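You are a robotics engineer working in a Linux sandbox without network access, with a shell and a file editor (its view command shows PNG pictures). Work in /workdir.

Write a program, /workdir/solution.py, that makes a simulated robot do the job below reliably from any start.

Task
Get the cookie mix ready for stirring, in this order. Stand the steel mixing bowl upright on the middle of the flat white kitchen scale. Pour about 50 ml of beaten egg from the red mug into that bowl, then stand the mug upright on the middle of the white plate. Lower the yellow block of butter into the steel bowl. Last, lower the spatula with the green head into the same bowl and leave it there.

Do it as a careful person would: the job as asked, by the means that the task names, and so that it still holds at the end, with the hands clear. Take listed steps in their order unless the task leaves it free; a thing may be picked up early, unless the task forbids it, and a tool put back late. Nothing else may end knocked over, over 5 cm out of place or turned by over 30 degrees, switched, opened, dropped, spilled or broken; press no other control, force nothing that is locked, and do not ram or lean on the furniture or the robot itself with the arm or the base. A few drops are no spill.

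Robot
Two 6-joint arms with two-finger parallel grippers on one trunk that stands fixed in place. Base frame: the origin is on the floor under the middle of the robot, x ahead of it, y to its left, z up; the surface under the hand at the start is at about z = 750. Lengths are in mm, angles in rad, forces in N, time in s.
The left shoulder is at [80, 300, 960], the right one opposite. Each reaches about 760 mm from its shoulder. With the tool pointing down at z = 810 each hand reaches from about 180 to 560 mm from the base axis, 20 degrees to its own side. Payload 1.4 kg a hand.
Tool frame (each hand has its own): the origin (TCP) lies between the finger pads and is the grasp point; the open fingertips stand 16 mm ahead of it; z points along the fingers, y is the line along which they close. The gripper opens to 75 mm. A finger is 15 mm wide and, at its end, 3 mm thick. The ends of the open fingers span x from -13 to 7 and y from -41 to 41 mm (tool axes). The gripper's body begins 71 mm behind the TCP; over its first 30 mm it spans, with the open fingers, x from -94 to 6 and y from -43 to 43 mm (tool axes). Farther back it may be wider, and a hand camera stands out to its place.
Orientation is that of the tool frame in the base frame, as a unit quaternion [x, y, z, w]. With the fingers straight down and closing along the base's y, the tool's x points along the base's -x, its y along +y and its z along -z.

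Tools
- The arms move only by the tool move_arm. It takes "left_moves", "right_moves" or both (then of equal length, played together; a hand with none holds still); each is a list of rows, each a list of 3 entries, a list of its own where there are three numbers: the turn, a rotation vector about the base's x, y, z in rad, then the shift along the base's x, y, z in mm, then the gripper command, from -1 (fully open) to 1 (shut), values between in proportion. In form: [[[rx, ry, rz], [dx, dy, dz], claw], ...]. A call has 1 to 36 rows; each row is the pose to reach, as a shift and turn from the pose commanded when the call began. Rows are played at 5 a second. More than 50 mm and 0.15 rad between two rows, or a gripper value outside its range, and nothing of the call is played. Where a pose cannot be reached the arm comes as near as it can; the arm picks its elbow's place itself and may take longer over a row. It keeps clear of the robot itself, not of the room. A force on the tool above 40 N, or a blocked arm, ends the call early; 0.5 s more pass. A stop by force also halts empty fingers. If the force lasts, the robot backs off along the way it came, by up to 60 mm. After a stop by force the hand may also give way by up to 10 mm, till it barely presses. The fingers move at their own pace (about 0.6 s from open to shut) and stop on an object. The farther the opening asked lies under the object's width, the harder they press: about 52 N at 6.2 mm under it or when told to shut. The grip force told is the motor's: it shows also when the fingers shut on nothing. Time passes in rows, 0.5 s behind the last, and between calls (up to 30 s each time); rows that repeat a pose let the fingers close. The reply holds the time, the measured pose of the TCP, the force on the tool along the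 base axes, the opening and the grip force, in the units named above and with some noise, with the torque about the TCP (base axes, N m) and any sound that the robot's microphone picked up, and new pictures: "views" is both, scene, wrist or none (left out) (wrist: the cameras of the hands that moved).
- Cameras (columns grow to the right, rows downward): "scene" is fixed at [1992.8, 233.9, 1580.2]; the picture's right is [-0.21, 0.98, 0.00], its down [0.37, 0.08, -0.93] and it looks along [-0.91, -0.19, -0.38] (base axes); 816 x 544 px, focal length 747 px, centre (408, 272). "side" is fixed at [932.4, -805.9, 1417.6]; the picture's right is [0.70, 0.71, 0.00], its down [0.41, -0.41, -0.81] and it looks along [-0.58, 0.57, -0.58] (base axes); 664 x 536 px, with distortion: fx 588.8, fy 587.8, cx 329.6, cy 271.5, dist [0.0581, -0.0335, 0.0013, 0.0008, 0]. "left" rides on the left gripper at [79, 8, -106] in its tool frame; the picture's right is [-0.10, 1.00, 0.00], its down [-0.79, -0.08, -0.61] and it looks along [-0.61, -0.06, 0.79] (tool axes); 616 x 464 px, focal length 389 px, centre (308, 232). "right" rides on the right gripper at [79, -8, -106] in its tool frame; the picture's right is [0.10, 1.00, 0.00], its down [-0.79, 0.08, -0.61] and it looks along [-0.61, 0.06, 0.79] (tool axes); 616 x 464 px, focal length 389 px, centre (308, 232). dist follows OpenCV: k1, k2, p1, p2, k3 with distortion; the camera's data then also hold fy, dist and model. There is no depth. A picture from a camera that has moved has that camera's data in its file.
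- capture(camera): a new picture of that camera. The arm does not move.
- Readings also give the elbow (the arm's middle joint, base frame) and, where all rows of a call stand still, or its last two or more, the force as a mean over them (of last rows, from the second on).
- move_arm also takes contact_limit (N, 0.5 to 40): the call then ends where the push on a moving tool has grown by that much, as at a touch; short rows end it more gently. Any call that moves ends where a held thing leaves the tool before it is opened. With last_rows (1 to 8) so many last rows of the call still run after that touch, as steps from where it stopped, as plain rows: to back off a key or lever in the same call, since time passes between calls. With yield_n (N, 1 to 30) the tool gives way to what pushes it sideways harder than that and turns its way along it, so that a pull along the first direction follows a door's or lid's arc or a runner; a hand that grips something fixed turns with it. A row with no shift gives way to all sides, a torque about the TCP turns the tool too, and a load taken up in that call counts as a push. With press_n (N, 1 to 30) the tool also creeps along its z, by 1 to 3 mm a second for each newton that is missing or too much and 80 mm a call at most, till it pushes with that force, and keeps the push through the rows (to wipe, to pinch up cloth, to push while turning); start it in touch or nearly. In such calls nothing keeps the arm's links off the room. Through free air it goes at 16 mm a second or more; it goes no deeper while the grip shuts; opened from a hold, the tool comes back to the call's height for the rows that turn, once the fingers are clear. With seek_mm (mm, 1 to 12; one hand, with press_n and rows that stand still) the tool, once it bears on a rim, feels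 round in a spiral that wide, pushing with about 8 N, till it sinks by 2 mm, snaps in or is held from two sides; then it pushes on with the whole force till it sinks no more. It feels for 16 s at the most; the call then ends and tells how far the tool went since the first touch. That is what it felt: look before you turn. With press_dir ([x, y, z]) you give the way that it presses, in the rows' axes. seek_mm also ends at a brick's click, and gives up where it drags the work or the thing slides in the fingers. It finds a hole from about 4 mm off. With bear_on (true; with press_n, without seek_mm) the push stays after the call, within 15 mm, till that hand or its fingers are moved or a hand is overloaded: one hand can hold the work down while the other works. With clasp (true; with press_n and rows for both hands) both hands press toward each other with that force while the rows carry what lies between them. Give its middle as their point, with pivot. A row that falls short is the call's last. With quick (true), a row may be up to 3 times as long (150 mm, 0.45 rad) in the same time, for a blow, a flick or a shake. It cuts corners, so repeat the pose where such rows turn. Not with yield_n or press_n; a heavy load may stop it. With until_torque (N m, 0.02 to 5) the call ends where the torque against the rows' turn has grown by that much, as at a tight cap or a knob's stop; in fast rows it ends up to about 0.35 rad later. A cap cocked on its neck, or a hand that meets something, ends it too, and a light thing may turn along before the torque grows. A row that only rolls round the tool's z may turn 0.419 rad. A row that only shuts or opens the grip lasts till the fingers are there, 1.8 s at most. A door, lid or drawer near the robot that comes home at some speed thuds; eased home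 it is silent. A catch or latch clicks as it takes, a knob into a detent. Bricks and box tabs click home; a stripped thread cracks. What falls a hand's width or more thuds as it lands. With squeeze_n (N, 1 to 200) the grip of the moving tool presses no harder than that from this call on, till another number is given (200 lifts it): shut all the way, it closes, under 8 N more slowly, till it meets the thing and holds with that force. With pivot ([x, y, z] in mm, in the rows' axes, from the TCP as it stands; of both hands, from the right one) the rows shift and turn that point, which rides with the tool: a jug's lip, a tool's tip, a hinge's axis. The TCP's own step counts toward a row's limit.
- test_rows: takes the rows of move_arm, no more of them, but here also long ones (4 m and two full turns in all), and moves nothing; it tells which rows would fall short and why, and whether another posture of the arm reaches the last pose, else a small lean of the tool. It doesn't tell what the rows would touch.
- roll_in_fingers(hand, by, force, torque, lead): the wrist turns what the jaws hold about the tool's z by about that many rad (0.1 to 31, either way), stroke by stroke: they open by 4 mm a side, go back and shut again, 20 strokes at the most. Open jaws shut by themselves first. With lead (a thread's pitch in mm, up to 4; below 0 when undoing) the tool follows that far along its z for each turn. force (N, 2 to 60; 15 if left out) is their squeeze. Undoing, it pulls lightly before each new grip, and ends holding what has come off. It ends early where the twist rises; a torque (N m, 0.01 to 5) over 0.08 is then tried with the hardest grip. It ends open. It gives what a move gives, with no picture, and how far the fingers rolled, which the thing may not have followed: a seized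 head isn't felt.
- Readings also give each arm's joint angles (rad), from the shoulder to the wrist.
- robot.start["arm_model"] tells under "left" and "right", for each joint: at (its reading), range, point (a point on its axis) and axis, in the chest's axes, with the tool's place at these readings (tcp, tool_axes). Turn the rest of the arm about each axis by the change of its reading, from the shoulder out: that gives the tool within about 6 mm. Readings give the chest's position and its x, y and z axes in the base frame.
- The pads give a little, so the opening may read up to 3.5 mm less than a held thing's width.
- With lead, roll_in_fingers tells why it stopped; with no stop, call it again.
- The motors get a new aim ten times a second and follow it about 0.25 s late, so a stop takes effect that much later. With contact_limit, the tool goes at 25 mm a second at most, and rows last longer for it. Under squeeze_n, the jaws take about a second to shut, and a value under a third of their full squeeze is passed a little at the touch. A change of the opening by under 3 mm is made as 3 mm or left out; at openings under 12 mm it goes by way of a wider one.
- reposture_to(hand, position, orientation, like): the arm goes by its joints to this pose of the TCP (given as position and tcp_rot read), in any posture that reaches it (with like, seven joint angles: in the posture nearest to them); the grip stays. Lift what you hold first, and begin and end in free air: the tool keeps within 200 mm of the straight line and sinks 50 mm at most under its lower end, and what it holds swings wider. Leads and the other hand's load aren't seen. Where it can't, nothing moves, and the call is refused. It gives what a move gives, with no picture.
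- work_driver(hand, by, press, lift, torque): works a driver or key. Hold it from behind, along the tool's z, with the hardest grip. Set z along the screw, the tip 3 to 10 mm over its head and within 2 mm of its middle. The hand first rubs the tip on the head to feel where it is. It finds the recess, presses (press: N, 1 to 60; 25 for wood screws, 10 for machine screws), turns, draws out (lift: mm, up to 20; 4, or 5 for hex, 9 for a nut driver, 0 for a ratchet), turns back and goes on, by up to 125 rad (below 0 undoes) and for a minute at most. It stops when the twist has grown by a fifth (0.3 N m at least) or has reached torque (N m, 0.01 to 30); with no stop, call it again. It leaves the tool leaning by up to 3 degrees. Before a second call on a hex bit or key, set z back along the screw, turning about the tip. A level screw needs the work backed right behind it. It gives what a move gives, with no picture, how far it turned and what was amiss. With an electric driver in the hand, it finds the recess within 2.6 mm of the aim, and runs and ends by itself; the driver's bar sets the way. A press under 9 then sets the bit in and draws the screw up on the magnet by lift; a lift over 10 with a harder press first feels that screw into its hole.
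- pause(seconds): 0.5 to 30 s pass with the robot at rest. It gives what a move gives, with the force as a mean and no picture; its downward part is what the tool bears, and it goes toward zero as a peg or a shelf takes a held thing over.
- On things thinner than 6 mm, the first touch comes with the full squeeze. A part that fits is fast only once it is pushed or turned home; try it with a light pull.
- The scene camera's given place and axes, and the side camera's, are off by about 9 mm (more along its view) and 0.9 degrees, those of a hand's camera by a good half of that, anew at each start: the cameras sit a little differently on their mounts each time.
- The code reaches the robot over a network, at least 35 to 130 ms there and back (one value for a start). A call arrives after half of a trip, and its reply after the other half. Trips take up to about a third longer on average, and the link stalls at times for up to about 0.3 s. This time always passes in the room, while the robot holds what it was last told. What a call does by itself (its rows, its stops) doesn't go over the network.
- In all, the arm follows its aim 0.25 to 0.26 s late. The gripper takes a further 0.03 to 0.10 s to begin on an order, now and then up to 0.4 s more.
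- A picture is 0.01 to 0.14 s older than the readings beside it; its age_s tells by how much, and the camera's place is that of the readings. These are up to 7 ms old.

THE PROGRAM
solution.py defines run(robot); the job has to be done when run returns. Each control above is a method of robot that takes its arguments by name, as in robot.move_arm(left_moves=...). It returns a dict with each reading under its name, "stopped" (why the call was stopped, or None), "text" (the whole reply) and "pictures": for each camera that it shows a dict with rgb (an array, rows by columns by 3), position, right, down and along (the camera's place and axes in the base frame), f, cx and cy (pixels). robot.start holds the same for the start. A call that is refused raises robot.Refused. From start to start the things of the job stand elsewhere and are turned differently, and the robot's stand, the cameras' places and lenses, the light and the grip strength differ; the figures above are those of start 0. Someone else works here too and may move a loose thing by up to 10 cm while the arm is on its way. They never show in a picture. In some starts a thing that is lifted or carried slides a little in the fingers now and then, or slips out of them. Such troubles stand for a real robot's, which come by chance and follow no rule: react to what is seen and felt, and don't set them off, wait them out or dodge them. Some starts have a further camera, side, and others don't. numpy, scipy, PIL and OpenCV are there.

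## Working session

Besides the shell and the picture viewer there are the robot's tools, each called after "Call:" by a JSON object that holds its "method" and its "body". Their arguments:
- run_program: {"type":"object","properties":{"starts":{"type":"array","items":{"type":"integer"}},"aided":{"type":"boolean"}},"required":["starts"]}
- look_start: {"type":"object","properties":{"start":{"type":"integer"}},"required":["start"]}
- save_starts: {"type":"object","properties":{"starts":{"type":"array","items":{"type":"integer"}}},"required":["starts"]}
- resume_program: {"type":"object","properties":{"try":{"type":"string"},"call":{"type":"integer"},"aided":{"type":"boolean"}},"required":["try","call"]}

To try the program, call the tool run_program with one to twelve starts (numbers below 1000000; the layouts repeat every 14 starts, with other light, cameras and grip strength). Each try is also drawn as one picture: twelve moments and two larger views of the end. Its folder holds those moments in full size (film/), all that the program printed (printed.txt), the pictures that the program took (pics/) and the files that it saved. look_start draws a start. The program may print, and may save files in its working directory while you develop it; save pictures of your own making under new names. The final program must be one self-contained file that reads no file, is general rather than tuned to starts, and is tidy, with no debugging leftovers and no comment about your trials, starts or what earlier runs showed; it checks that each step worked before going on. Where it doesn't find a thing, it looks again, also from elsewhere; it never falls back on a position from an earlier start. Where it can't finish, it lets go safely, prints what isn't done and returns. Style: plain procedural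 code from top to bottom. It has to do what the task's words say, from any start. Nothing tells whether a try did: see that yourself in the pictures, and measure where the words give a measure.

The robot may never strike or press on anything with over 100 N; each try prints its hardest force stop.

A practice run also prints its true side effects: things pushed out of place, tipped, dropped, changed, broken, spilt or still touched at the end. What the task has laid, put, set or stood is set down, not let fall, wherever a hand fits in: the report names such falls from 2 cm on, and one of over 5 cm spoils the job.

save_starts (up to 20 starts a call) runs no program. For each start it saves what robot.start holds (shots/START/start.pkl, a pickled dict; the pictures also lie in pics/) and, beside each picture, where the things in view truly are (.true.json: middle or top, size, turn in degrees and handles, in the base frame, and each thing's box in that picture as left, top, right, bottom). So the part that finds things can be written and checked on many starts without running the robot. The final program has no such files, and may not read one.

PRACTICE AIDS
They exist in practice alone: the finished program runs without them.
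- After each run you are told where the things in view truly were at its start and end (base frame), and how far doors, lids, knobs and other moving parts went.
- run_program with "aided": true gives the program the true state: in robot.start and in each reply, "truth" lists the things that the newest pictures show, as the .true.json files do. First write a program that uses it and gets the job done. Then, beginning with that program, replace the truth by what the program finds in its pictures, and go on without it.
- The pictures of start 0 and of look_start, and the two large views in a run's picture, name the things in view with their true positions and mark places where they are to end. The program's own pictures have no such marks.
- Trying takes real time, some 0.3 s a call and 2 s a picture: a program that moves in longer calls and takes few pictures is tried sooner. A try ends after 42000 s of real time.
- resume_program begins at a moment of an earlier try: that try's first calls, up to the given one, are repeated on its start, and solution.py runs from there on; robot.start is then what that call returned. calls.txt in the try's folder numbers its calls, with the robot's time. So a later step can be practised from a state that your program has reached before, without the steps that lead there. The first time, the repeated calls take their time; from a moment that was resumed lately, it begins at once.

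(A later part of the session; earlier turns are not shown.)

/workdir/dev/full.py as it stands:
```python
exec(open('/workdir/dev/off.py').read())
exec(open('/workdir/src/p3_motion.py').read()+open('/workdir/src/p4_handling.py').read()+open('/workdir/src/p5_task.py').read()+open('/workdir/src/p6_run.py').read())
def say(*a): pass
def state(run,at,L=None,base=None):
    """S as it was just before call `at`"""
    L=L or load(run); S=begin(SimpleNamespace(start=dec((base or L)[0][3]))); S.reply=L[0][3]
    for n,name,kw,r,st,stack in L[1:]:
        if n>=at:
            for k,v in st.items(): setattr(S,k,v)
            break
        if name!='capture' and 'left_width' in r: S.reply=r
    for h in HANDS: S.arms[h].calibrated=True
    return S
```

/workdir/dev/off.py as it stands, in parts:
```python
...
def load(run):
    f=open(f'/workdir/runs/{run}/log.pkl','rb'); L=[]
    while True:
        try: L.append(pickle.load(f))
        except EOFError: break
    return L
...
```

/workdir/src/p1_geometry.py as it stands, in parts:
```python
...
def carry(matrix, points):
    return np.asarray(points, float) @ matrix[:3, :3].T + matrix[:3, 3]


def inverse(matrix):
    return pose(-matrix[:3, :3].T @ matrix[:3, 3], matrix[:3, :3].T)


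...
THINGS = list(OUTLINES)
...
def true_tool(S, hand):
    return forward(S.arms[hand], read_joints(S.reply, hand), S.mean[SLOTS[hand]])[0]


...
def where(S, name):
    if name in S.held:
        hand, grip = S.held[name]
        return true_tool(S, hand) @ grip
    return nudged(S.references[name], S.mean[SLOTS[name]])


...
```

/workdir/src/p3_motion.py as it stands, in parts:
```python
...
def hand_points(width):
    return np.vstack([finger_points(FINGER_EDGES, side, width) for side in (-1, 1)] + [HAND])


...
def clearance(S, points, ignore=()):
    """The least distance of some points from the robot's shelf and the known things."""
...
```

```bash
cd /workdir; cat src/p2_vision.py
```

```text
# ---------------------------------------------------------------- pictures

FINGER = np.array([(7, 0, 16), (7, 4, 16), (-9, 0, 16), (-45, 0, -20), (-94, 0, -60), (7, 25, -45), (7, 33, -71), (7, 0, -71)])
FINGERTIP = np.array([6.0, 1.5, 15.5])
WOOD = np.array([-0.18, -0.3, 5.0])
CELL = 3.0
REACHES = (16, 16, 13, 10, 7, 5, 4, 3, 2.5, 2.5)
EDGE_NOISE, FINE_DEPTH = 1.5, 270.0
NECK_SHARE = 0.27  # of the outline of the spatula's head, which its handle may hide
EDGE_STEP = {"blue": 0.035, "dark": 0.025, "steel": 0.03, "red": 0.04, "yellow": 0.012, "green": 0.04}


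def project(lens, camera, points):
    local = (np.asarray(points, float) - camera[:3, 3]) @ camera[:3, :3]
    return local[..., :2] / np.maximum(local[..., 2:], 1.0) * lens["f"] + (lens["cx"], lens["cy"])


def sample(image, pixels):
    grid = np.asarray(pixels, np.float32).reshape(len(pixels), -1, 2)
    values = cv2.remap(image, grid[..., 0], grid[..., 1], cv2.INTER_LINEAR, borderMode=cv2.BORDER_CONSTANT)
    return values.reshape(pixels.shape[:-1] + image.shape[2:])


def finger_points(points, side, width):
    return (points + (0, width / 2, 0)) * (1, side, 1)


def view_of(S, hand, reply):
    """A hand camera's picture with its colours measured against the table's wood."""
    picture, width = reply["pictures"][hand], S.reply[hand + "_width"]
    joints = read_joints(S.reply, hand)
    mount = inverse(forward(S.arms[hand], joints)[0]) @ read_camera(picture)
    free = np.zeros(picture["rgb"].shape[:2], np.uint8)
    free[2:int(0.8 * len(free)), 2:-2] = 1
    for side in (-1, 1):
        corners = project(picture, S.arms[hand].mount @ mount_error(S.mean, hand), finger_points(FINGER, side, width))
        corners = cv2.convexHull(np.clip(corners, -3000, 3000).astype(np.int32))
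        cv2.fillConvexPoly(free, corners, 0)
        cv2.polylines(free, [corners], True, 0, 10 if S.arms[hand].calibrated else 50)
    logs = np.log(cv2.GaussianBlur(picture["rgb"].astype(np.float32), (0, 0), 0.9) + 10)
    red, green, blue = logs.transpose(2, 0, 1)
    tones = np.dstack([green - red, blue - green, green])
    woody = (free > 0) & (np.abs(tones[..., :2] - WOOD[:2]) < (0.1, 0.12)).all(axis=2) & (green > 4.3)
    if woody.mean() > 0.15:
        S.wood[hand] = np.median(tones[woody], axis=0)
    greener, bluer, brighter = (tones - S.wood.get(hand, WOOD)).astype(np.float32).transpose(2, 0, 1)
    pale = ramp(greener, -0.02, 0.07) * ramp(bluer, 0.08, 0.18) * ramp(greener, 0.5, 0.4)
    colours = {
        "white": pale * ramp(bluer, 0.17, 0.26) * ramp(brighter, -0.55, -0.3),
        "red": ramp(greener, -0.2, -0.36),
        "green": ramp(greener, 0.28, 0.4) * ramp(bluer, 0.3, 0.2),
        "yellow": ramp(greener, 0.04, 0.1) * ramp(greener, 0.35, 0.27) * ramp(bluer, 0.15, 0.08) * ramp(brighter, -0.3, -0.05),
    }
    channels = {"blue": blue, "dark": -red, "steel": 2 * blue - red - 0.5 * green,
                "red": red - green, "yellow": 1.25 * green - red - 0.1 * blue, "green": green - red}
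    return SimpleNamespace(hand=hand, lens=picture, joints=joints, mount=mount, free=free.astype(np.float32),
                           colours=colours, channels=channels, logs=logs)


def fit_mount(S, hand):
    """Corrects the camera's mount by the open fingertips, which stay dark in every picture."""
    arm, slot = S.arms[hand], slice(SLOTS[hand].stop - 6, SLOTS[hand].stop)
    brightest = cv2.GaussianBlur(np.max([still.max(axis=2) for still in arm.stills], axis=0).astype(np.float32), (0, 0), 0.7)
    tips = np.array([finger_points(FINGERTIP, side, 75.0) for side in (-1, 1)])
    found = []
    for column, row in project(arm.lens, arm.mount, tips).astype(int):
        window = brightest[row - 40:row + 70, column - 45:column + 45]
        low, high = np.percentile(window, [8, 70])
        _, labels, stats, _ = cv2.connectedComponentsWithStats((window < 0.55 * low + 0.45 * high).astype(np.uint8))
        if len(stats) < 2:
            return
        rows, columns = np.nonzero(labels == 1 + stats[1:, cv2.CC_STAT_AREA].argmax())
        found += [column - 45 + columns[rows <= rows.min() + 3].mean(), row - 40 + rows.min()]

    def expected(errors):
        return project(arm.lens, arm.mount @ pose(errors[3:], turn(errors[:3])), tips).ravel()

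    slope = np.zeros((4, len(S.mean)))
    slope[:, slot] = np.array([expected(S.mean[slot] + step) - expected(S.mean[slot]) for step in 1e-4 * np.eye(6)]).T / 1e-4
    surprise, spread = found - expected(S.mean[slot]), slope @ S.cover @ slope.T + 1.5 ** 2 * np.eye(4)
    arm.calibrated = surprise @ np.linalg.solve(spread, surprise) < 40
    say('   mount', hand, surprise, surprise @ np.linalg.solve(spread, surprise))
    if arm.calibrated:
        gain = np.linalg.solve(spread, slope @ S.cover).T
        S.mean, S.cover = S.mean + gain @ surprise, S.cover - gain @ slope @ S.cover


def silhouette(lens, camera, matrix, points):
    """Points along the outline that a convex shape shows: in its frame, in the picture, and the outward normals."""
    local = carry(inverse(camera) @ matrix, points)
    points = points[local[:, 2] > 25]
    if len(points) < 4:
        return np.zeros((0, 3)), np.zeros((0, 2)), np.zeros((0, 2))
    pixels = project(lens, camera, carry(matrix, points))
    order = ConvexHull(pixels, qhull_options="QJ").vertices
    order = np.r_[order, order[0]]
    sides = np.diff(pixels[order], axis=0)
    lengths = np.r_[0, np.cumsum(np.linalg.norm(sides, axis=1))]
    marks = np.linspace(0, lengths[-1], int(np.clip(lengths[-1] / 5, 24, 120)), endpoint=False) + 0.3
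    along = np.array([np.interp(marks, lengths, points[order, k]) for k in range(3)]).T
    sides = unit(sides[np.clip(np.searchsorted(lengths, marks) - 1, 0, len(sides) - 1)])
    return along, project(lens, camera, carry(matrix, along)), np.c_[sides[:, 1], -sides[:, 0]]


def edges_near(view, channel, pixels, normals, reach):
    """Where a channel drops along each normal, and whether it clearly does."""
    steps = np.arange(-reach - 1.5, reach + 1.6, 0.5)
    tangents = np.c_[-normals[:, 1], normals[:, 0]]
    lines = pixels[:, None] + steps[:, None] * normals[:, None]
    values = np.mean([sample(view.channels[channel], lines + side * tangents[:, None]) for side in (-1.5, 0, 1.5)], axis=0)
    free = sample(view.free, lines) > 0.99
    drops, steps = (values[:, :-4] - values[:, 4:]) / 2 * (free[:, :-4] & free[:, 4:]), steps[2:-2]
    peaks = (drops[:, 1:-1] >= drops[:, :-2]) & (drops[:, 1:-1] >= drops[:, 2:])
    worth = peaks * np.sqrt(np.maximum(drops[:, 1:-1], 0)) * np.exp(-0.5 * (steps[1:-1] / reach) ** 2)
    rows, best = np.arange(len(pixels)), worth.argmax(axis=1) + 1
    before, peak, after = drops[rows, best - 1], drops[rows, best], drops[rows, best + 1]
    offsets = steps[best] + 0.25 * np.clip((before - after) / np.minimum(before - 2 * peak + after, -1e-9), -1, 1)
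    return pixels + offsets[:, None] * normals, (peak > EDGE_STEP[channel]) & peaks[rows, best - 1]


def fit(S, view, name, reference, prior, reaches, first=None):
    """An iterated Kalman update that lays a thing's outlines on the picture's edges. It changes nothing in S."""
    (mean, cover), slot, size = prior, SLOTS[name], len(S.mean)
    start, spread = np.r_[mean, np.zeros(6)], np.diag(np.r_[np.zeros(size), PICTURE_SPREAD ** 2])
    spread[:size, :size] = cover
    state = start if first is None else np.r_[first, np.zeros(6)]
    for reach in reaches:
        camera, arm_slope = true_camera(S, view, state)
        camera, matrix = nudged(camera, state[size:]), nudged(reference, state[slot])
        slopes, misses, shown, whole = [np.zeros((0, 12))], [np.zeros(0)], 0, 0
        for points, channel in OUTLINES[name]:
            along, pixels, normals = silhouette(view.lens, camera, matrix, points)
            if not len(along):
                return None
            world = carry(matrix, along)
            local = carry(inverse(camera), world)
            slack = np.clip(FINE_DEPTH / local[:, 2].mean(), 1, 2.5)
            edges, clear = edges_near(view, channel, pixels, normals, reach * slack)
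            free = sample(view.free, pixels) > 0.99
            shown, whole = shown + free.sum(), whole + len(free)
            pull = np.c_[normals, -(normals * local[:, :2]).sum(axis=1) / local[:, 2]] * view.lens["f"] / local[:, 2:]
            pull = pull @ camera[:3, :3].T
            slope = np.c_[np.cross(pull, world - camera[:3, 3]), -pull, np.cross(world - matrix[:3, 3], pull), pull]
            slopes.append(slope[clear & free] / slack)
            misses.append(((edges - pixels) * normals).sum(axis=1)[clear & free] / slack)
        slopes, misses = np.vstack(slopes), np.concatenate(misses)
        if len(misses) < 12:
            return None
        link = np.zeros((12, size + 6))
        link[:6, SLOTS[view.hand]], link[:6, size:], link[6:, slot] = arm_slope, np.eye(6), np.eye(6)
        local_spread, moved = link @ spread @ link.T, link @ (state - start)
        left = misses
        for _ in range(3):
            weights = 1 / (1 + (left / (0.45 * reach)) ** 2) ** (1 if reach > 6 else 2) / max(EDGE_NOISE, 0.35 * reach) ** 2
            knowledge = slopes.T @ (weights[:, None] * slopes)
            mixer = np.linalg.inv(np.eye(12) + knowledge @ local_spread)
            push = mixer @ (slopes.T @ (weights * (misses + slopes @ moved)))
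            left = misses + slopes @ (moved - local_spread @ push)
        state = start + spread @ link.T @ push
    cover = (spread - spread @ link.T @ mixer @ knowledge @ link @ spread)[:size, :size]
    match = (np.abs(left) < 1.3).sum() / shown / (1 - NECK_SHARE * (name == "spatula"))
    return SimpleNamespace(mean=state[:size], cover=(cover + cover.T) / 2, reference=reference,
                           camera=nudged(true_camera(S, view, state)[0], state[size:]), pose=nudged(reference, state[slot]),
                           shown=shown / whole, match=match, strain=push @ local_spread @ push)


def face_scores(view, name, pixels, free):
    """For each yaw, how well a thing's face covers its colour in a picture as seen from above."""
    _, outline, colour, yaws = FACES[name]
    likeness = (2 * sample(view.colours[colour], pixels) - 1) * free
    middle, disc = int(np.abs(outline[:, :2]).max() * 1.3 / CELL) + 8, cv2.getStructuringElement(cv2.MORPH_ELLIPSE, (11, 11))
    scores = []
    for yaw in yaws:
        face = np.zeros((2 * middle + 1,) * 2, np.float32)
        cv2.fillConvexPoly(face, cv2.convexHull(np.rint(carry(spin(UP, yaw), outline)[:, :2] / CELL + middle).astype(np.int32)), 1)
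        around, border = cv2.dilate(face, disc) - face, face - cv2.erode(face, disc)
        scores.append(cv2.filter2D(likeness, -1, (face / face.sum() + border / border.sum()) / 2 - 0.6 * around / around.sum()))
    return scores


def rim_scores(view, name, pixels, free):
    """How well a round rim lies on edges that drop outward, in a picture as seen from above."""
    _, outline, channel, _ = FACES[name]
    above = cv2.GaussianBlur(sample(view.channels[channel], pixels), (0, 0), 1.0)
    slopes = -np.dstack(np.gradient(above)[::-1]) * (cv2.erode(free.astype(np.float32), np.ones((5, 5)))[..., None] > 0.99)
    slopes /= np.linalg.norm(slopes, axis=2, keepdims=True) + 0.02
    radius = np.abs(outline[:, :2]).max() / CELL
    offsets = np.dstack(np.meshgrid(*[np.arange(-int(radius) - 4, int(radius) + 5)] * 2))
    band = np.exp(-0.5 * ((np.linalg.norm(offsets, axis=2) - radius) / 0.8) ** 2)
    score = sum(cv2.filter2D(slopes[..., k], -1, band * unit(offsets)[..., k] / band.sum()) for k in (0, 1))
    if name == "mug":
        nearby = (np.linalg.norm(offsets, axis=2) > radius).astype(np.float32)
        score *= ramp(cv2.filter2D(sample(view.colours["red"], pixels) * free, -1, nearby / nearby.sum()), 0.0, 0.04)
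    return [score + 0.4]


def candidates(S, view, name, mean, near):
    """The likeliest poses of a thing in a picture."""
    height, _, _, yaws = FACES[name]
    camera = true_camera(S, view, mean)[0]
    xs, ys = np.arange(40, 900, CELL), camera[1, 3] + np.arange(-600, 600, CELL)
    grid = np.dstack([*np.meshgrid(xs, ys), np.full((len(ys), len(xs)), TABLE + height + S.supports[name])])
    pixels = project(view.lens, camera, grid)
    free = sample(view.free, pixels) * ((grid - camera[:3, 3]) @ camera[:3, 2] > 30)
    allowed = (grid[..., 0] > 130) & (grid[..., 0] < 740)
    if near is not None:
        allowed &= np.linalg.norm(grid[..., :2] - near[:2, 3], axis=2) < 160
    scores = np.array((rim_scores if name in ("bowl", "mug") else face_scores)(view, name, pixels, free)) * allowed
    best, found = scores.max(axis=0), []
    while len(found) < 3 and best.max() > 0.62:
        row, column = np.unravel_index(best.argmax(), best.shape)
        found.append(standing(grid[row, column], yaws[scores[:, row, column].argmax()], S.supports[name]))
        best[np.linalg.norm(grid - grid[row, column], axis=2) < 35] = 0
    return found


def looks_like_scale(view, result):
    """Tells whether a fitted scale has a plain pan, and a display that is darker than the top beside it."""
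    def shown(image, points):
        pixels = project(view.lens, result.camera, carry(result.pose, points))
        return sample(image, pixels)[sample(view.free, pixels) > 0.99]

    patch = np.array([(x, y, 0) for x in (-7, 0, 7) for y in range(-24, 25, 6)])
    display, beside = (shown(view.logs, patch + DISPLAY + (x, 0, 0)) @ (1.0, -1.0, 0.5) for x in (0, 26))
    slopes = shown(np.hypot(*np.gradient(view.channels["blue"])), PAN + list(product(range(-72, 73, 4), range(-72, 73, 4), [0])))
    say('   scale like', float(result.match) * 100, (slopes > 0.04).mean() * 100 if len(slopes) else None)
    return (min(len(display), len(beside), len(slopes)) > 10 and result.match > 0.7
            and np.median(beside) - np.median(display) > 0.08 and (slopes > 0.04).mean() < 0.2)


def trusted(result, least_shown=0.45):
    return result is not None and result.shown >= least_shown and result.match >= 0.6 and result.strain < 40


def search(S, view, name, near=None):
    """The best fit of a thing in a picture, whatever was known of its pose."""
    prior, results = forgetting(S, name, RESTING_SPREAD), []
    slope = true_camera(S, view, S.mean)[1][:3]
    arm_cover = S.cover[SLOTS[view.hand], SLOTS[view.hand]]
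    variances, directions = np.linalg.eigh(slope @ arm_cover @ slope.T)
    doubt = np.zeros(len(S.mean))
    doubt[SLOTS[view.hand]] = arm_cover @ slope.T @ directions[:, -1] / np.sqrt(variances[-1])
    for sigmas in (0, -1.3, 1.3) if variances[-1] > np.radians(1.5) ** 2 else (0,):
        first = prior[0] + sigmas * doubt
        for guess in candidates(S, view, name, first, near):
            for flip in (0, 180) if name in ("scale", "spatula") else (0,):
                result = fit(S, view, name, guess @ spin(UP, flip), prior, REACHES, first)
                if trusted(result) and (name != "scale" or looks_like_scale(view, result)):
                    results.append(result)
    return max(results, key=lambda result: result.match * result.shown ** 0.5, default=None)


def adopt(S, name, result):
    S.mean, S.cover, S.references[name] = result.mean.copy(), result.cover, result.pose
    S.mean[SLOTS[name]] = 0


def unblocked(S, view, name):
    """The view without the parts where tall things stand before a thing."""
    camera, free = true_camera(S, view, S.mean)[0], view.free.copy()
    far = np.linalg.norm(where(S, name)[:3, 3] - camera[:3, 3]) if name in S.references else 0
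    for other in ({"bowl", "mug"} & set(S.references) | set(S.held)) - {name}:
        points = carry(where(S, other), BODIES[other])
        ahead = points[(points - camera[:3, 3]) @ camera[:3, 2] > 10]
        if len(ahead) > 2 and (other in S.held or np.linalg.norm(points.mean(axis=0) - camera[:3, 3]) < far + 30):
            hull = cv2.convexHull(np.clip(project(view.lens, camera, ahead), -9000, 9000).astype(np.int32))
            cv2.fillConvexPoly(free, hull, 0)
            cv2.polylines(free, [hull], True, 0, 8)
    return SimpleNamespace(**dict(vars(view), free=free))


def observe(S, view, name, least_shown=0.35):
    """Updates a resting thing from a picture. Tells whether the picture shows it, there or elsewhere."""
    view = unblocked(S, view, name)
    known = name in S.references
    result = fit(S, view, name, S.references[name], (S.mean, S.cover), REACHES[1:]) if known else None
    if not (trusted(result, least_shown) and result.strain < 22):
        result = search(S, view, name, where(S, name) if known else None)
        if result is None:
            return False
        S.handle_score *= name != "mug"
    adopt(S, name, result)
    if name == "mug":
        find_handle(S, view, result.camera)
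    return True


def find_handle(S, view, camera):
    """Turns the mug's frame toward the red that stands out from its body."""
    mug = where(S, "mug")
    body = project(view.lens, camera, carry(mug, OUTLINES["mug"][1][0]))
    body = cv2.convexHull(np.clip(body, -3000, 3000).astype(np.int32))
    outside = view.free.copy()
    cv2.fillConvexPoly(outside, body, 0)
    cv2.polylines(outside, [body], True, 0, 6)
    yaws = np.arange(0, 360, 4)
    pixels = project(view.lens, camera, np.array([carry(mug @ spin(UP, yaw), MUG_HANDLE) for yaw in yaws]))
    scores = sample(outside * (2 * view.colours["red"] - 1), pixels).mean(axis=1)
    scores = (scores + np.roll(scores, 1) + np.roll(scores, -1)) / 3
    say('   handle', float(scores.max()) * 10, yaws[scores.argmax()], np.linalg.norm(camera[:3, 3] - mug[:3, 3]))
    if scores.max() > max(0.25, 0.85 * S.handle_score):
        S.references["mug"] = S.references["mug"] @ spin(UP, yaws[scores.argmax()])
        S.handle_score = scores.max()


def fit_loosely(S, view, name, reference, pivot, shift):
    """A fit of a thing that is free to swing about a point and to shift a little, with the camera taken as known."""
    slot, swing = SLOTS[name], np.eye(6)
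    swing[3:, :3] = np.cross(np.eye(3), reference[:3, 3] - pivot).T
    mean, cover = S.mean.copy(), np.zeros_like(S.cover)
    mean[slot], cover[slot, slot] = 0, swing @ np.diag(np.r_[[np.radians(7)] * 3, [shift] * 3] ** 2) @ swing.T
    return fit(S, view, name, reference, (mean, cover), (24, 24, 20) + REACHES)


def observe_held(S, view, name):
    """Measures how a held thing sits in the fingers, between which it may have pivoted. Tells whether the picture shows it."""
    hand, grip = S.held[name]
    tool, view, rated = true_tool(S, hand), unblocked(S, view, name), []
    for degrees in (0, -8, 8, -16, 16, -24, 24, -32, 32):
        result = fit_loosely(S, view, name, tool @ spin((0, 1, 0), degrees) @ grip, tool[:3, 3], 4 if hand == view.hand else 8)
        if trusted(result, 0.2):
            rated.append((result.match - abs(degrees) / 400, result))
    if rated:
        best = max(rated, key=lambda entry: entry[0])[1]
        S.held[name] = (hand, inverse(tool) @ true_camera(S, view, S.mean)[0] @ inverse(best.camera) @ best.pose)
    say('   held', name, bool(rated), np.degrees(turn_vector(S.held[name][1] @ inverse(grip))), S.held[name][1][:3, 3] - grip[:3, 3])
    return bool(rated)
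```

```bash
cd /workdir; ls runs/028_start2013; grep -n "" runs/028_start2013/out.txt | sed -n 1,70p | cut -c1-200
```

```text
calls.txt
ck_bowl.pkl
ck_butter.pkl
ck_mug.pkl
ck_spatula.pkl
ck_survey.pkl
film
film.png
log.pkl
out.txt
pics
printed.txt
solution.py
1:  #1 _run_module_as_main/_run_code/look_around l 3 t 1.3 [395.6, 300.1, 967.2] F [-0.9, -0.3, -4.0] w 75.1 0.1 
2:  #2 survey/look/travel r 8 t 3.5 [339.4, -435.0, 974.1] F [3.7, -1.9, 1.5] w 75.1 0.0 
3:  #4 survey/look/travel r 8 t 6.9 [310.3, -279.8, 971.9] F [3.7, 0.2, 1.3] w 75.1 0.1 
4:   handle 6.0 300 352.8
5:  #6 survey/look/travel r 9 t 10.7 [341.8, -118.2, 971.6] F [-3.2, -2.9, -1.8] w 75.1 0.0 
6:   mount right [ -7.7  -3.  -13.9  -3.8] 1.8
7:   scale like 97.7 1.2
8:   scale like 72.3 3.9
9:   scale like 61.1 2.4
10:   scale like 97.7 1.2
11:   scale like 72.3 3.9
12:   scale like 97.7 1.2
13:   scale like 72.3 3.9
14:   scale like 61.1 2.4
15:  #8 survey/look/travel r 8 t 14.7 [432.0, -222.4, 978.8] F [4.4, 1.6, 1.1] w 75.1 0.0 
16:  #10 survey/look/travel r 14 t 19.5 [255.3, -399.4, 978.4] F [2.0, -0.9, 1.6] w 75.1 0.1 
17:  #12 look_around/park/travel r 10 t 23.1 [297.3, -416.1, 991.4] F [-3.3, 0.7, -0.9] w 75.1 0.0 
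18:  #13 survey/look/travel l 8 t 25.4 [344.7, 437.0, 972.8] F [3.3, 0.9, 1.1] w 75.1 0.0 
19:  #15 survey/look/travel l 8 t 28.6 [307.7, 277.7, 975.0] F [3.1, 0.2, 1.4] w 75.1 0.0 
20:  #17 survey/look/travel l 9 t 32.1 [345.9, 112.8, 972.5] F [-3.2, 2.8, -1.5] w 75.1 0.0 
21:   mount left [-0.3 -2.1 -4.5 -2.8] 0.5
22:   handle 0.0 0 491.2
23:  #19 survey/look/travel l 8 t 34.7 [474.9, 214.2, 1001.8] F [-6.0, 0.5, -3.0] w 75.1 0.1 
24:  #21 survey/look/travel l 12 t 38.1 [267.1, 406.1, 970.2] F [3.3, 0.8, 1.1] w 75.1 0.0 
25:  #23 look_around/park/travel l 7 t 40.5 [309.0, 421.7, 987.2] F [-1.7, -0.9, -1.7] w 75.1 0.0 
26:  #24 look_around/park/travel r 3 t 41.6 [300.4, -421.2, 987.0] F [-2.7, 1.3, -2.4] w 75.1 0.1 
27:CHECKPOINT survey 24
28:  #25 look_closely/look/travel l 11 t 44.4 [321.9, 170.8, 931.6] F [-2.4, 2.5, -1.2] w 75.1 0.0 
29:  #27 put/take/travel l 10 t 47.7 [285.1, 192.7, 874.3] F [-0.7, -1.6, 1.3] w 75.1 0.1 
30:   unmoved 1.2
31:  #29 put/take/move l 8 t 50.0 [302.2, 180.2, 813.5] F [0.5, 1.6, 2.3] w 72.0 0.0 
32:   unmoved 1.5
33:  #31 take/close_in/move l 9 t 52.7 [308.9, 170.6, 775.1] F [-2.0, 1.3, 1.3] w 72.0 0.1 
34:  #32 close_in/settle/move l 2 t 53.6 [310.3, 170.7, 774.4] F [-2.1, 1.7, 1.5] w 72.0 0.0 
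35:  #33 close_in/settle/move l 2 t 54.6 [311.3, 170.2, 773.6] F [-1.9, 2.0, 1.1] w 72.0 0.1 
36:  #34 take/pinch_softly/set_claw l 2 t 56.5 [313.3, 169.8, 774.4] F [-1.8, 1.0, 1.7] w 54.4 6.0 
37:  #35 lift/lift/move l 15 t 58.9 [313.1, 169.8, 783.7] F [0.4, 0.2, -1.1] w 52.9 0.0 stopped in row 7 (left hand): the held thing left the tool; the commanded pose is now the measured one
38:  #36 put/release/unload l 2 t 59.8 [313.1, 169.8, 783.7] F [-0.2, 0.0, -0.3] w 52.9 0.1 
39:  #37 put/release/set_claw l 2 t 61.0 [313.2, 169.9, 783.7] F [-0.6, 0.0, 0.3] w 68.0 0.1 
40:  #38 release/withdraw/move l 7 t 62.9 [290.2, 186.8, 850.6] F [-0.9, -1.8, -1.3] w 68.0 0.1 
41:  #39 put/park/travel r 3 t 64.1 [300.4, -421.6, 987.6] F [-2.4, 1.2, -1.4] w 75.1 0.1 
42:  #40 look_closely/look/travel l 10 t 66.7 [323.1, 170.4, 934.7] F [-3.6, 3.0, -1.1] w 75.1 0.2 
43:  #42 put/take/travel l 10 t 70.0 [283.2, 190.1, 871.9] F [-0.2, -0.5, 2.2] w 75.1 0.0 
44:   unmoved 1.7
45:  #44 put/take/move l 8 t 72.4 [298.0, 180.0, 813.0] F [-0.5, 1.2, 1.5] w 72.0 0.1 
46:  #45 take/settle/move l 2 t 73.3 [297.4, 178.9, 813.2] F [-1.6, 1.9, 1.1] w 72.0 0.0 
47:   unmoved 1.6
48:  #47 take/close_in/move l 9 t 76.0 [305.0, 167.9, 775.0] F [-2.0, 1.4, 1.2] w 72.0 0.0 
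49:  #48 close_in/settle/move l 2 t 77.0 [307.6, 168.2, 774.6] F [-1.1, 0.9, 1.8] w 72.0 0.1 
50:  #49 take/pinch_softly/set_claw l 2 t 78.9 [309.6, 168.3, 775.1] F [-0.9, 1.6, 1.8] w 54.0 0.0 
51:  #50 take/pinch_softly/set_claw l 2 t 80.2 [309.5, 168.0, 775.1] F [-2.0, 1.0, 0.8] w 68.0 0.0 
52:  #51 take/pinch_softly/set_claw l 2 t 81.8 [309.6, 168.0, 775.1] F [-3.1, 2.0, 1.4] w 52.9 0.8 
53:  #52 take/pinch_softly/set_claw l 2 t 82.9 [309.7, 168.0, 775.1] F [-1.7, 0.9, 0.5] w 67.9 0.0 
54:  #53 take/pinch_softly/set_claw l 2 t 84.7 [310.0, 168.4, 775.1] F [-1.1, 1.2, 0.5] w 52.0 0.1 
55:  #54 take/pinch_softly/set_claw l 2 t 85.6 [309.9, 168.2, 775.1] F [-1.7, 1.4, 0.6] w 68.0 0.0 
56:  #55 take/pinch_softly/set_claw l 2 t 87.5 [310.0, 168.2, 775.1] F [-1.6, 1.6, 1.1] w 49.3 1.9 
57:  #56 take/pinch_softly/set_claw l 2 t 88.7 [310.0, 168.1, 775.2] F [0.6, 2.3, 0.5] w 68.2 0.0 
58:  #57 take/pinch_softly/set_claw l 2 t 91.0 [310.0, 168.1, 775.2] F [0.0, 1.6, 1.1] w 47.9 6.3 
59:  #58 lift/lift/move l 15 t 94.6 [307.9, 169.9, 800.5] F [-0.5, -0.3, -4.5] w 47.7 6.9 
60:  #59 set_down/set_down/move l 16 t 98.9 [289.5, 210.7, 788.7] F [2.3, -2.3, -3.6] w 47.7 6.4 
61:  #60 set_down/settle/move l 2 t 99.8 [284.2, 212.6, 786.3] F [1.1, -1.3, -3.1] w 47.7 7.1 
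62:  #61 set_down/set_down/move l 6 t 101.6 [288.6, 213.0, 775.7] F [-0.4, -1.7, 1.8] w 47.7 6.9 
63:  #62 set_down/release/unload l 2 t 102.5 [288.4, 212.5, 775.7] F [0.0, 0.5, -0.5] w 47.7 6.9 
64:  #63 set_down/release/set_claw l 2 t 103.7 [288.5, 212.6, 775.7] F [0.2, -0.6, 1.1] w 67.7 0.0 
65:  #64 release/withdraw/move l 7 t 105.6 [277.1, 237.7, 842.2] F [-0.7, -1.8, -2.2] w 67.7 0.0 
66:  #65 put/park/travel l 16 t 109.4 [312.5, 420.9, 990.7] F [-2.8, -1.3, -1.8] w 74.7 0.1 
67:  #66 look_closely/look/travel l 11 t 112.3 [428.7, 186.3, 1021.4] F [-4.1, 1.3, -2.9] w 74.7 0.0 
68:  #68 put/take/travel l 16 t 116.3 [395.2, 187.7, 922.2] F [1.6, 0.3, 1.7] w 74.7 0.1 
69:   unmoved 0.8
70:  #70 put/take/move l 6 t 118.2 [406.3, 187.7, 886.2] F [-1.0, 0.3, 1.6] w 41.8 0.0 
```

```bash
cd /workdir; cat runs/028_start2013/printed.txt | tail -30; cat tmp/t47.py; cat tmp/t26.py; python3 tmp/t26.py 028_start2013 butter; grep -n "pinch_softly\|lift/move" runs/028_start2013/out.txt | tail -8 | cut -c1-200; ls runs/028_start2013/pics | head -40
```

```text
SLIPPED butter stopped in row 7 (left hand): the held thing left the tool; the commanded pose is now the measured one 58.9 [310. 179. 760.]
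poured 50 tare 933 tilt 73
All steps are done, with 49 g of egg in the bowl.
t 390.1
exec(open('/workdir/dev/full.py').read())
for run,ns in (('026_start2013',(30,32,33,34,35)),('015_start25',(57,58,59)),('015_start23',())):
    L=load(run)
    if not ns:
        n=[n for n,name,kw,r,st,stack in L if kw.get('squeeze_n')==5][0]; ns=(n,)
    for n in ns:
        S=state(run,n,L); tool=true_tool(S,'left'); w=S.reply['left_width']; B=where(S,'butter'); g=inverse(B)@tool
        pts=carry(tool,hand_points(w)); y=g[:3,1]*np.sign(g[1,1])
        cl={o:round(clearance(S,pts,[x for x in THINGS if x!=o]),1) for o in ('scale','bowl','butter')}
        tips=[carry(inverse(where(S,'scale'))@tool,finger_points(FINGER_EDGES[:2],s,w)).round().tolist() for s in(-1,1)]
        print(run[4:],n,'grip',g[:3,3].round(),'skew %.0f roll %.0f'%(np.degrees(y[0]),np.degrees(y[2])),'pitch %.0f'%np.degrees(np.arccos(-g[2,2])),cl,'tips in scale frame',min(tips,key=lambda t:t[0][1]),S.reply['left_contact_force'])
    sc=inverse(where(S,'scale'))@where(S,'butter'); print('  butter in scale frame',sc[:3,3].round(),round(bearing(sc[:3,0])))
S=state('026_start2013',27); B=where(S,'butter'); R=[]
for c,g in butter_grips(S):
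    t=B@g; room=room_for(S,'butter',t)
    if room>2:
        y=g[:3,1]*np.sign(g[1,1]); R.append((round(c+awkwardness(S,'left',t)+3*max(22-room,0)+6*max(6-room,0)),round(room,1),c,g[:3,3].round().tolist(),'skew %.0f roll %.0f'%(np.degrees(y[0]),np.degrees(y[2])),'zdir',g[:3,2].round(2).tolist(),reachable(S,'left',t,backed(t,100))))
for r in sorted(R)[:14]: print(*r)
exec(open('/workdir/dev/off.py').read())
# timeline of true positions: t26.py run name
run=sys.argv[1]; L=load(run); last={}
for n,name,kw,r,st,stack in L:
    for t in r.get('truth',[]):
        k=[a for a,b in TN.items() if b==t['name']]
        if k and (len(sys.argv)<3 or k[0] in sys.argv[2:]):
            c=np.array(t['centre']); k=k[0]
            held = st and k in st['held']
            if k in last and np.linalg.norm(c-last[k][1])>3 and not held: print(k,'between',last[k][0],'and',n,last[k][1],'->',c,t['yaw'],t['tilt'],'/'.join(stack[-3:]))
            last[k]=(n,c)
    if r.get('stopped'): print(n,r['text'][:400].replace('\n',' | '))
35 time_s: 58.9 | left_position: [313.1, 169.8, 783.7] | left_tcp_rot: [0.302, 0.933, -0.078, 0.183] | left_contact_force: [0.4, 0.2, -1.1] | left_moment: [0.02, -0.02, 0.0] | left_width: 52.9 | left_grasp_force: 0.0 | left_joint angles: [0.438, 0.211, 0.0, 2.489, 0.056, 1.464, -0.166] | left_elbow: [128.0, 267.9, 1218.0] | right_position: [300.9, -421.1, 987.5] | right_tcp_rot: [0.083, 0.996, 0.012, -0.009] | right_conta
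227 time_s: 316.2 | left_position: [285.3, 216.3, 771.4] | left_tcp_rot: [0.544, 0.833, -0.063, 0.084] | left_contact_force: [-0.6, -0.3, -0.4] | left_mean force: [-0.81, 0.63, 0.27] | left_moment: [0.05, -0.1, -0.03] | left_width: 47.9 | left_grasp_force: 7.1 | left_joint angles: [0.372, 0.243, 0.0, 2.482, 0.276, 1.412, -0.773] | left_elbow: [138.2, 269.9, 1216.0] | right_position: [305.9, -422.0, 986.1] | right_tcp_rot: 
butter between 233 and 234 [366.  16. 826.] -> [374.  17. 823.] 138.0 15 set_down/release/set_claw
butter between 234 and 235 [374.  17. 823.] -> [385.  22. 820.] 137.0 23 withdraw/move/play
201:  #222 take/pinch_softly/set_claw l 2 t 307.7 [287.8, 215.3, 772.9] F [0.2, -0.1, 1.5] w 67.9 0.1 
202:  #223 take/pinch_softly/set_claw l 2 t 309.4 [286.9, 215.2, 772.3] F [-0.5, 1.2, 0.5] w 51.8 0.0 
203:  #224 take/pinch_softly/set_claw l 2 t 310.6 [286.8, 215.4, 771.5] F [0.6, 0.3, 1.5] w 67.9 0.2 
204:  #225 take/pinch_softly/set_claw l 2 t 312.5 [286.5, 215.4, 771.2] F [0.7, 0.5, 0.6] w 49.3 2.6 
205:  #226 take/pinch_softly/set_claw l 2 t 313.6 [284.8, 216.2, 771.2] F [-1.0, -0.3, 0.4] w 68.2 0.0 
206:  #227 take/pinch_softly/set_claw l 2 t 316.2 [285.3, 216.3, 771.4] F [-0.6, -0.3, -0.4] w 47.9 7.1 stopped in row 2 (left hand): the held thing left the tool; the commanded pose is now the measur
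207:  #228 lift/lift/move l 14 t 319.6 [282.3, 217.0, 797.4] F [-0.4, 0.7, -4.9] w 47.9 6.7 
227:  #248 lift/lift/move l 6 t 351.6 [280.1, 363.2, 792.3] F [0.1, 0.0, -3.5] w 15.3 58.9 
000_left.json
000_left.png
000_right.json
000_right.png
000_scene.json
000_scene.png
000_side.json
000_side.png
003_right.json
003_right.png
006_right.json
006_right.png
008_right.json
008_right.png
011_right.json
011_right.png
013_right.json
013_right.png
017_left.json
017_left.png
020_left.json
020_left.png
022_left.json
022_left.png
025_left.json
025_left.png
027_left.json
027_left.png
032_left.json
032_left.png
035_left.json
035_left.png
037_left.json
037_left.png
051_left.json
051_left.png
054_left.json
054_left.png
057_left.json
057_left.png
```

```bash
cd /workdir; cat dev/pics.py; cat > tmp/t50.py <<'E'
exec(open('/workdir/dev/full.py').read())
run='028_start2013'; L=load(run)
for n,name,kw,r,st,stack in L[24:66]:
    t=[t for t in r.get('truth',[]) if t['name']=='butter']
    print(n,name,stack[-2:],r.get('left_width'),r.get('left_grasp_force'),[(x['centre'],x['yaw'],x['tilt'],x.get('size')) for x in t])
print(L[34][3]['text']); print(L[35][3]['text'])
for n in (31,33,34,35,48,49,57):
    S=state(run,n,L); tool=true_tool(S,'left'); w=S.reply['left_width']; B=where(S,'butter'); g=inverse(B)@tool
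    pts=carry(tool,hand_points(w)); y=g[:3,1]*np.sign(g[1,1])
    cl={o:round(clearance(S,pts,[x for x in THINGS if x!=o]),1) for o in ('scale','bowl','butter')}
    print(n,'grip',g[:3,3].round(),'skew %.0f roll %.0f'%(np.degrees(y[0]),np.degrees(y[2])),'pitch %.0f'%np.degrees(np.arccos(-g[2,2])),cl, B[:3,3].round())
E
python3 tmp/t50.py
```

```text
# overlays of chosen calls: pics.py cols width run:n,n run:n ...
exec(open('/workdir/dev/off.py').read())
cols,w=int(sys.argv[1]),int(sys.argv[2]); ims=[]; lab=[]
for spec in sys.argv[3:]:
    run,ns=spec.split(':'); ns=[int(x) for x in ns.split(',')]; L=load(run); src=load(os.environ['BASE']) if 'BASE' in os.environ else L
    S=begin(SimpleNamespace(start=dec(src[0][3]))); S.reply=L[0][3]
    for i,(n,name,kw,r,st,stack) in enumerate(L):
        if name!='capture':
            if 'left_width' in r: S.reply=r
            continue
        if n not in ns: continue
        r=dec(r); st=L[min(i+1,len(L)-1)][4]
        for k,v in st.items(): setattr(S,k,v)
        for h in r['pictures']:
            if h in HANDS: S.arms[h].calibrated=True; ims.append(overlay(S,view_of(S,h,r)))
            else: ims.append(cv2.resize(r['pictures'][h]['rgb'][...,::-1],(616,464)))
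            lab.append(f'{run[4:]} {n} {h} '+'/'.join(stack[-3:-1]))
mont(ims,cols,w,labels=lab)
24 move_arm ['travel', 'play'] 75.1 0.1 [([314.0, 177.0, 768.0], 150.0, 0, [100.0, 55.0, 36.0])]
25 move_arm ['travel', 'play'] 75.1 0.0 [([314.0, 177.0, 768.0], 150.0, 0, [100.0, 55.0, 36.0])]
26 capture ['look', 'snapshot'] None None [([314.0, 177.0, 768.0], 150.0, 0, [100.0, 55.0, 36.0])]
27 move_arm ['travel', 'play'] 75.1 0.1 [([314.0, 177.0, 768.0], 150.0, 0, [100.0, 55.0, 36.0])]
28 capture ['take', 'snapshot'] None None [([314.0, 177.0, 768.0], 150.0, 0, [100.0, 55.0, 36.0])]
29 move_arm ['move', 'play'] 72.0 0.0 [([314.0, 177.0, 768.0], 150.0, 0, [100.0, 55.0, 36.0])]
30 capture ['take', 'snapshot'] None None [([314.0, 177.0, 768.0], 150.0, 0, [100.0, 55.0, 36.0])]
31 move_arm ['move', 'play'] 72.0 0.1 [([314.0, 177.0, 768.0], 150.0, 0, [100.0, 55.0, 36.0])]
32 move_arm ['move', 'play'] 72.0 0.0 [([314.0, 177.0, 768.0], 150.0, 0, [100.0, 55.0, 36.0])]
33 move_arm ['move', 'play'] 72.0 0.1 [([314.0, 177.0, 768.0], 150.0, 0, [100.0, 55.0, 36.0])]
34 move_arm ['pinch_softly', 'set_claw'] 54.4 6.0 [([314.0, 177.0, 768.0], 147.0, 0, [100.0, 55.0, 36.0])]
35 move_arm ['move', 'play'] 52.9 0.0 [([312.0, 177.0, 768.0], 142.0, 0, [100.0, 55.0, 36.0])]
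36 move_arm ['unload', 'play'] 52.9 0.1 [([312.0, 177.0, 768.0], 142.0, 0, [100.0, 55.0, 36.0])]
37 move_arm ['release', 'set_claw'] 68.0 0.1 [([312.0, 177.0, 768.0], 142.0, 0, [100.0, 55.0, 36.0])]
38 move_arm ['move', 'play'] 68.0 0.1 [([312.0, 177.0, 768.0], 142.0, 0, [100.0, 55.0, 36.0])]
39 move_arm ['travel', 'play'] 68.0 0.0 [([312.0, 177.0, 768.0], 142.0, 0, [100.0, 55.0, 36.0])]
40 move_arm ['travel', 'play'] 75.1 0.2 [([312.0, 177.0, 768.0], 142.0, 0, [100.0, 55.0, 36.0])]
41 capture ['look', 'snapshot'] None None [([312.0, 177.0, 768.0], 142.0, 0, [100.0, 55.0, 36.0])]
42 move_arm ['travel', 'play'] 75.1 0.0 [([312.0, 177.0, 768.0], 142.0, 0, [100.0, 55.0, 36.0])]
43 capture ['take', 'snapshot'] None None [([312.0, 177.0, 768.0], 142.0, 0, [100.0, 55.0, 36.0])]
44 move_arm ['move', 'play'] 72.0 0.1 [([312.0, 177.0, 768.0], 142.0, 0, [100.0, 55.0, 36.0])]
45 move_arm ['move', 'play'] 72.0 0.0 [([312.0, 177.0, 768.0], 142.0, 0, [100.0, 55.0, 36.0])]
46 capture ['take', 'snapshot'] None None [([312.0, 177.0, 768.0], 142.0, 0, [100.0, 55.0, 36.0])]
47 move_arm ['move', 'play'] 72.0 0.0 [([312.0, 177.0, 768.0], 142.0, 0, [100.0, 55.0, 36.0])]
48 move_arm ['move', 'play'] 72.0 0.1 [([312.0, 177.0, 768.0], 142.0, 0, [100.0, 55.0, 36.0])]
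49 move_arm ['pinch_softly', 'set_claw'] 54.0 0.0 [([311.0, 177.0, 768.0], 142.0, 0, [100.0, 55.0, 36.0])]
50 move_arm ['pinch_softly', 'set_claw'] 68.0 0.0 [([311.0, 177.0, 768.0], 142.0, 0, [100.0, 55.0, 36.0])]
51 move_arm ['pinch_softly', 'set_claw'] 52.9 0.8 [([311.0, 177.0, 768.0], 142.0, 0, [100.0, 55.0, 36.0])]
52 move_arm ['pinch_softly', 'set_claw'] 67.9 0.0 [([311.0, 177.0, 768.0], 142.0, 0, [100.0, 55.0, 36.0])]
53 move_arm ['pinch_softly', 'set_claw'] 52.0 0.1 [([311.0, 177.0, 768.0], 142.0, 0, [100.0, 55.0, 36.0])]
54 move_arm ['pinch_softly', 'set_claw'] 68.0 0.0 [([311.0, 177.0, 768.0], 142.0, 0, [100.0, 55.0, 36.0])]
55 move_arm ['pinch_softly', 'set_claw'] 49.3 1.9 [([311.0, 176.0, 768.0], 142.0, 0, [100.0, 55.0, 36.0])]
56 move_arm ['pinch_softly', 'set_claw'] 68.2 0.0 [([311.0, 176.0, 768.0], 142.0, 0, [100.0, 55.0, 36.0])]
57 move_arm ['pinch_softly', 'set_claw'] 47.9 6.3 [([311.0, 176.0, 768.0], 142.0, 0, [100.0, 55.0, 36.0])]
58 move_arm ['move', 'play'] 47.7 6.9 [([308.0, 178.0, 793.0], 142.0, 1, [100.0, 55.0, 36.0])]
59 move_arm ['move', 'play'] 47.7 6.4 [([290.0, 217.0, 782.0], 112.0, 2, [100.0, 55.0, 36.0])]
60 move_arm ['move', 'play'] 47.7 7.1 [([285.0, 219.0, 779.0], 112.0, 1, [100.0, 55.0, 36.0])]
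61 move_arm ['move', 'play'] 47.7 6.9 [([290.0, 219.0, 769.0], 112.0, 1, [100.0, 55.0, 36.0])]
62 move_arm ['unload', 'play'] 47.7 6.9 [([290.0, 219.0, 769.0], 112.0, 1, [100.0, 55.0, 36.0])]
63 move_arm ['release', 'set_claw'] 67.7 0.0 [([290.0, 218.0, 768.0], 112.0, 0, [100.0, 55.0, 36.0])]
64 move_arm ['move', 'play'] 67.7 0.0 [([290.0, 218.0, 768.0], 112.0, 0, [100.0, 55.0, 36.0])]
65 move_arm ['travel', 'play'] 74.7 0.1 [([290.0, 218.0, 768.0], 112.0, 0, [100.0, 55.0, 36.0])]
time_s: 56.5
left_position: [313.3, 169.8, 774.4]
left_tcp_rot: [0.302, 0.933, -0.076, 0.181]
left_contact_force: [-1.8, 1.0, 1.7]
left_mean force: [-1.84, 1.06, 0.5]
left_moment: [0.0, -0.08, -0.02]
left_width: 54.4
left_grasp_force: 6.0
left_joint angles: [0.44, 0.248, 0.0, 2.496, 0.014, 1.466, -0.166]
left_elbow: [137.0, 264.0, 1216.1]
right_position: [300.9, -421.4, 987.3]
right_tcp_rot: [0.083, 0.996, 0.011, -0.009]
right_contact_force: [-2.0, 2.3, -1.6]
right_mean force: [-2.62, 1.56, -1.36]
right_moment: [0.06, -0.01, 0.0]
right_width: 75.1
right_grasp_force: 0.0
right_joint angles: [-0.433, 0.175, 0.0, 1.609, 1.381, 1.555, -0.269]
right_elbow: [120.1, -327.9, 1220.0]
left joints allow a turn about the tool's z of: [1.92, -2.269]
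chest position: [0.2, -0.1, 960.0]
chest axes: [[1.0, 0.0, 0.0], [0.0, 1.0, 0.0], [0.0, 0.0, 1.0]]
time_s: 58.9
left_position: [313.1, 169.8, 783.7]
left_tcp_rot: [0.302, 0.933, -0.078, 0.183]
left_contact_force: [0.4, 0.2, -1.1]
left_moment: [0.02, -0.02, 0.0]
left_width: 52.9
left_grasp_force: 0.0
left_joint angles: [0.438, 0.211, 0.0, 2.489, 0.056, 1.464, -0.166]
left_elbow: [128.0, 267.9, 1218.0]
right_position: [300.9, -421.1, 987.5]
right_tcp_rot: [0.083, 0.996, 0.012, -0.009]
right_contact_force: [0.0, 0.2, -0.6]
right_moment: [0.02, 0.02, -0.04]
right_width: 75.1
right_grasp_force: 0.0
right_joint angles: [-0.433, 0.175, 0.0, 1.609, 1.382, 1.555, -0.267]
right_elbow: [120.1, -327.9, 1220.0]
left joints allow a turn about the tool's z of: [1.92, -2.269]
chest position: [0.2, -0.1, 960.0]
chest axes: [[1.0, 0.0, 0.0], [0.0, 1.0, 0.0], [0.0, 0.0, 1.0]]
stopped in row 7 (left hand): the held thing left the tool; the commanded pose is now the measured one
31 grip [14. -3. 60.] skew 7 roll 0 pitch 20 {'scale': np.float64(21.0), 'bowl': np.float64(21.0), 'butter': np.float64(10.9)} [308. 180. 750.]
33 grip [ 2.  1. 21.] skew 7 roll -0 pitch 20 {'scale': np.float64(29.4), 'bowl': np.float64(17.6), 'butter': np.float64(9.0)} [308. 180. 750.]
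34 grip [ 1.  1. 21.] skew 7 roll -0 pitch 20 {'scale': np.float64(30.7), 'bowl': np.float64(16.1), 'butter': np.float64(9.1)} [308. 180. 750.]
35 grip [ 1.  1. 21.] skew 7 roll -0 pitch 20 {'scale': np.float64(31.8), 'bowl': np.float64(18.1), 'butter': np.float64(31.8)} [310. 179. 751.]
48 grip [ 2.  3. 23.] skew 0 roll 0 pitch 20 {'scale': np.float64(25.2), 'bowl': np.float64(21.1), 'butter': np.float64(9.2)} [304. 178. 750.]
49 grip [ 0.  1. 22.] skew -0 roll -0 pitch 20 {'scale': np.float64(26.7), 'bowl': np.float64(19.5), 'butter': np.float64(11.0)} [304. 178. 750.]
57 grip [-1. -0. 22.] skew -0 roll -0 pitch 20 {'scale': np.float64(28.2), 'bowl': np.float64(18.9), 'butter': np.float64(9.4)} [304. 178. 750.]
```

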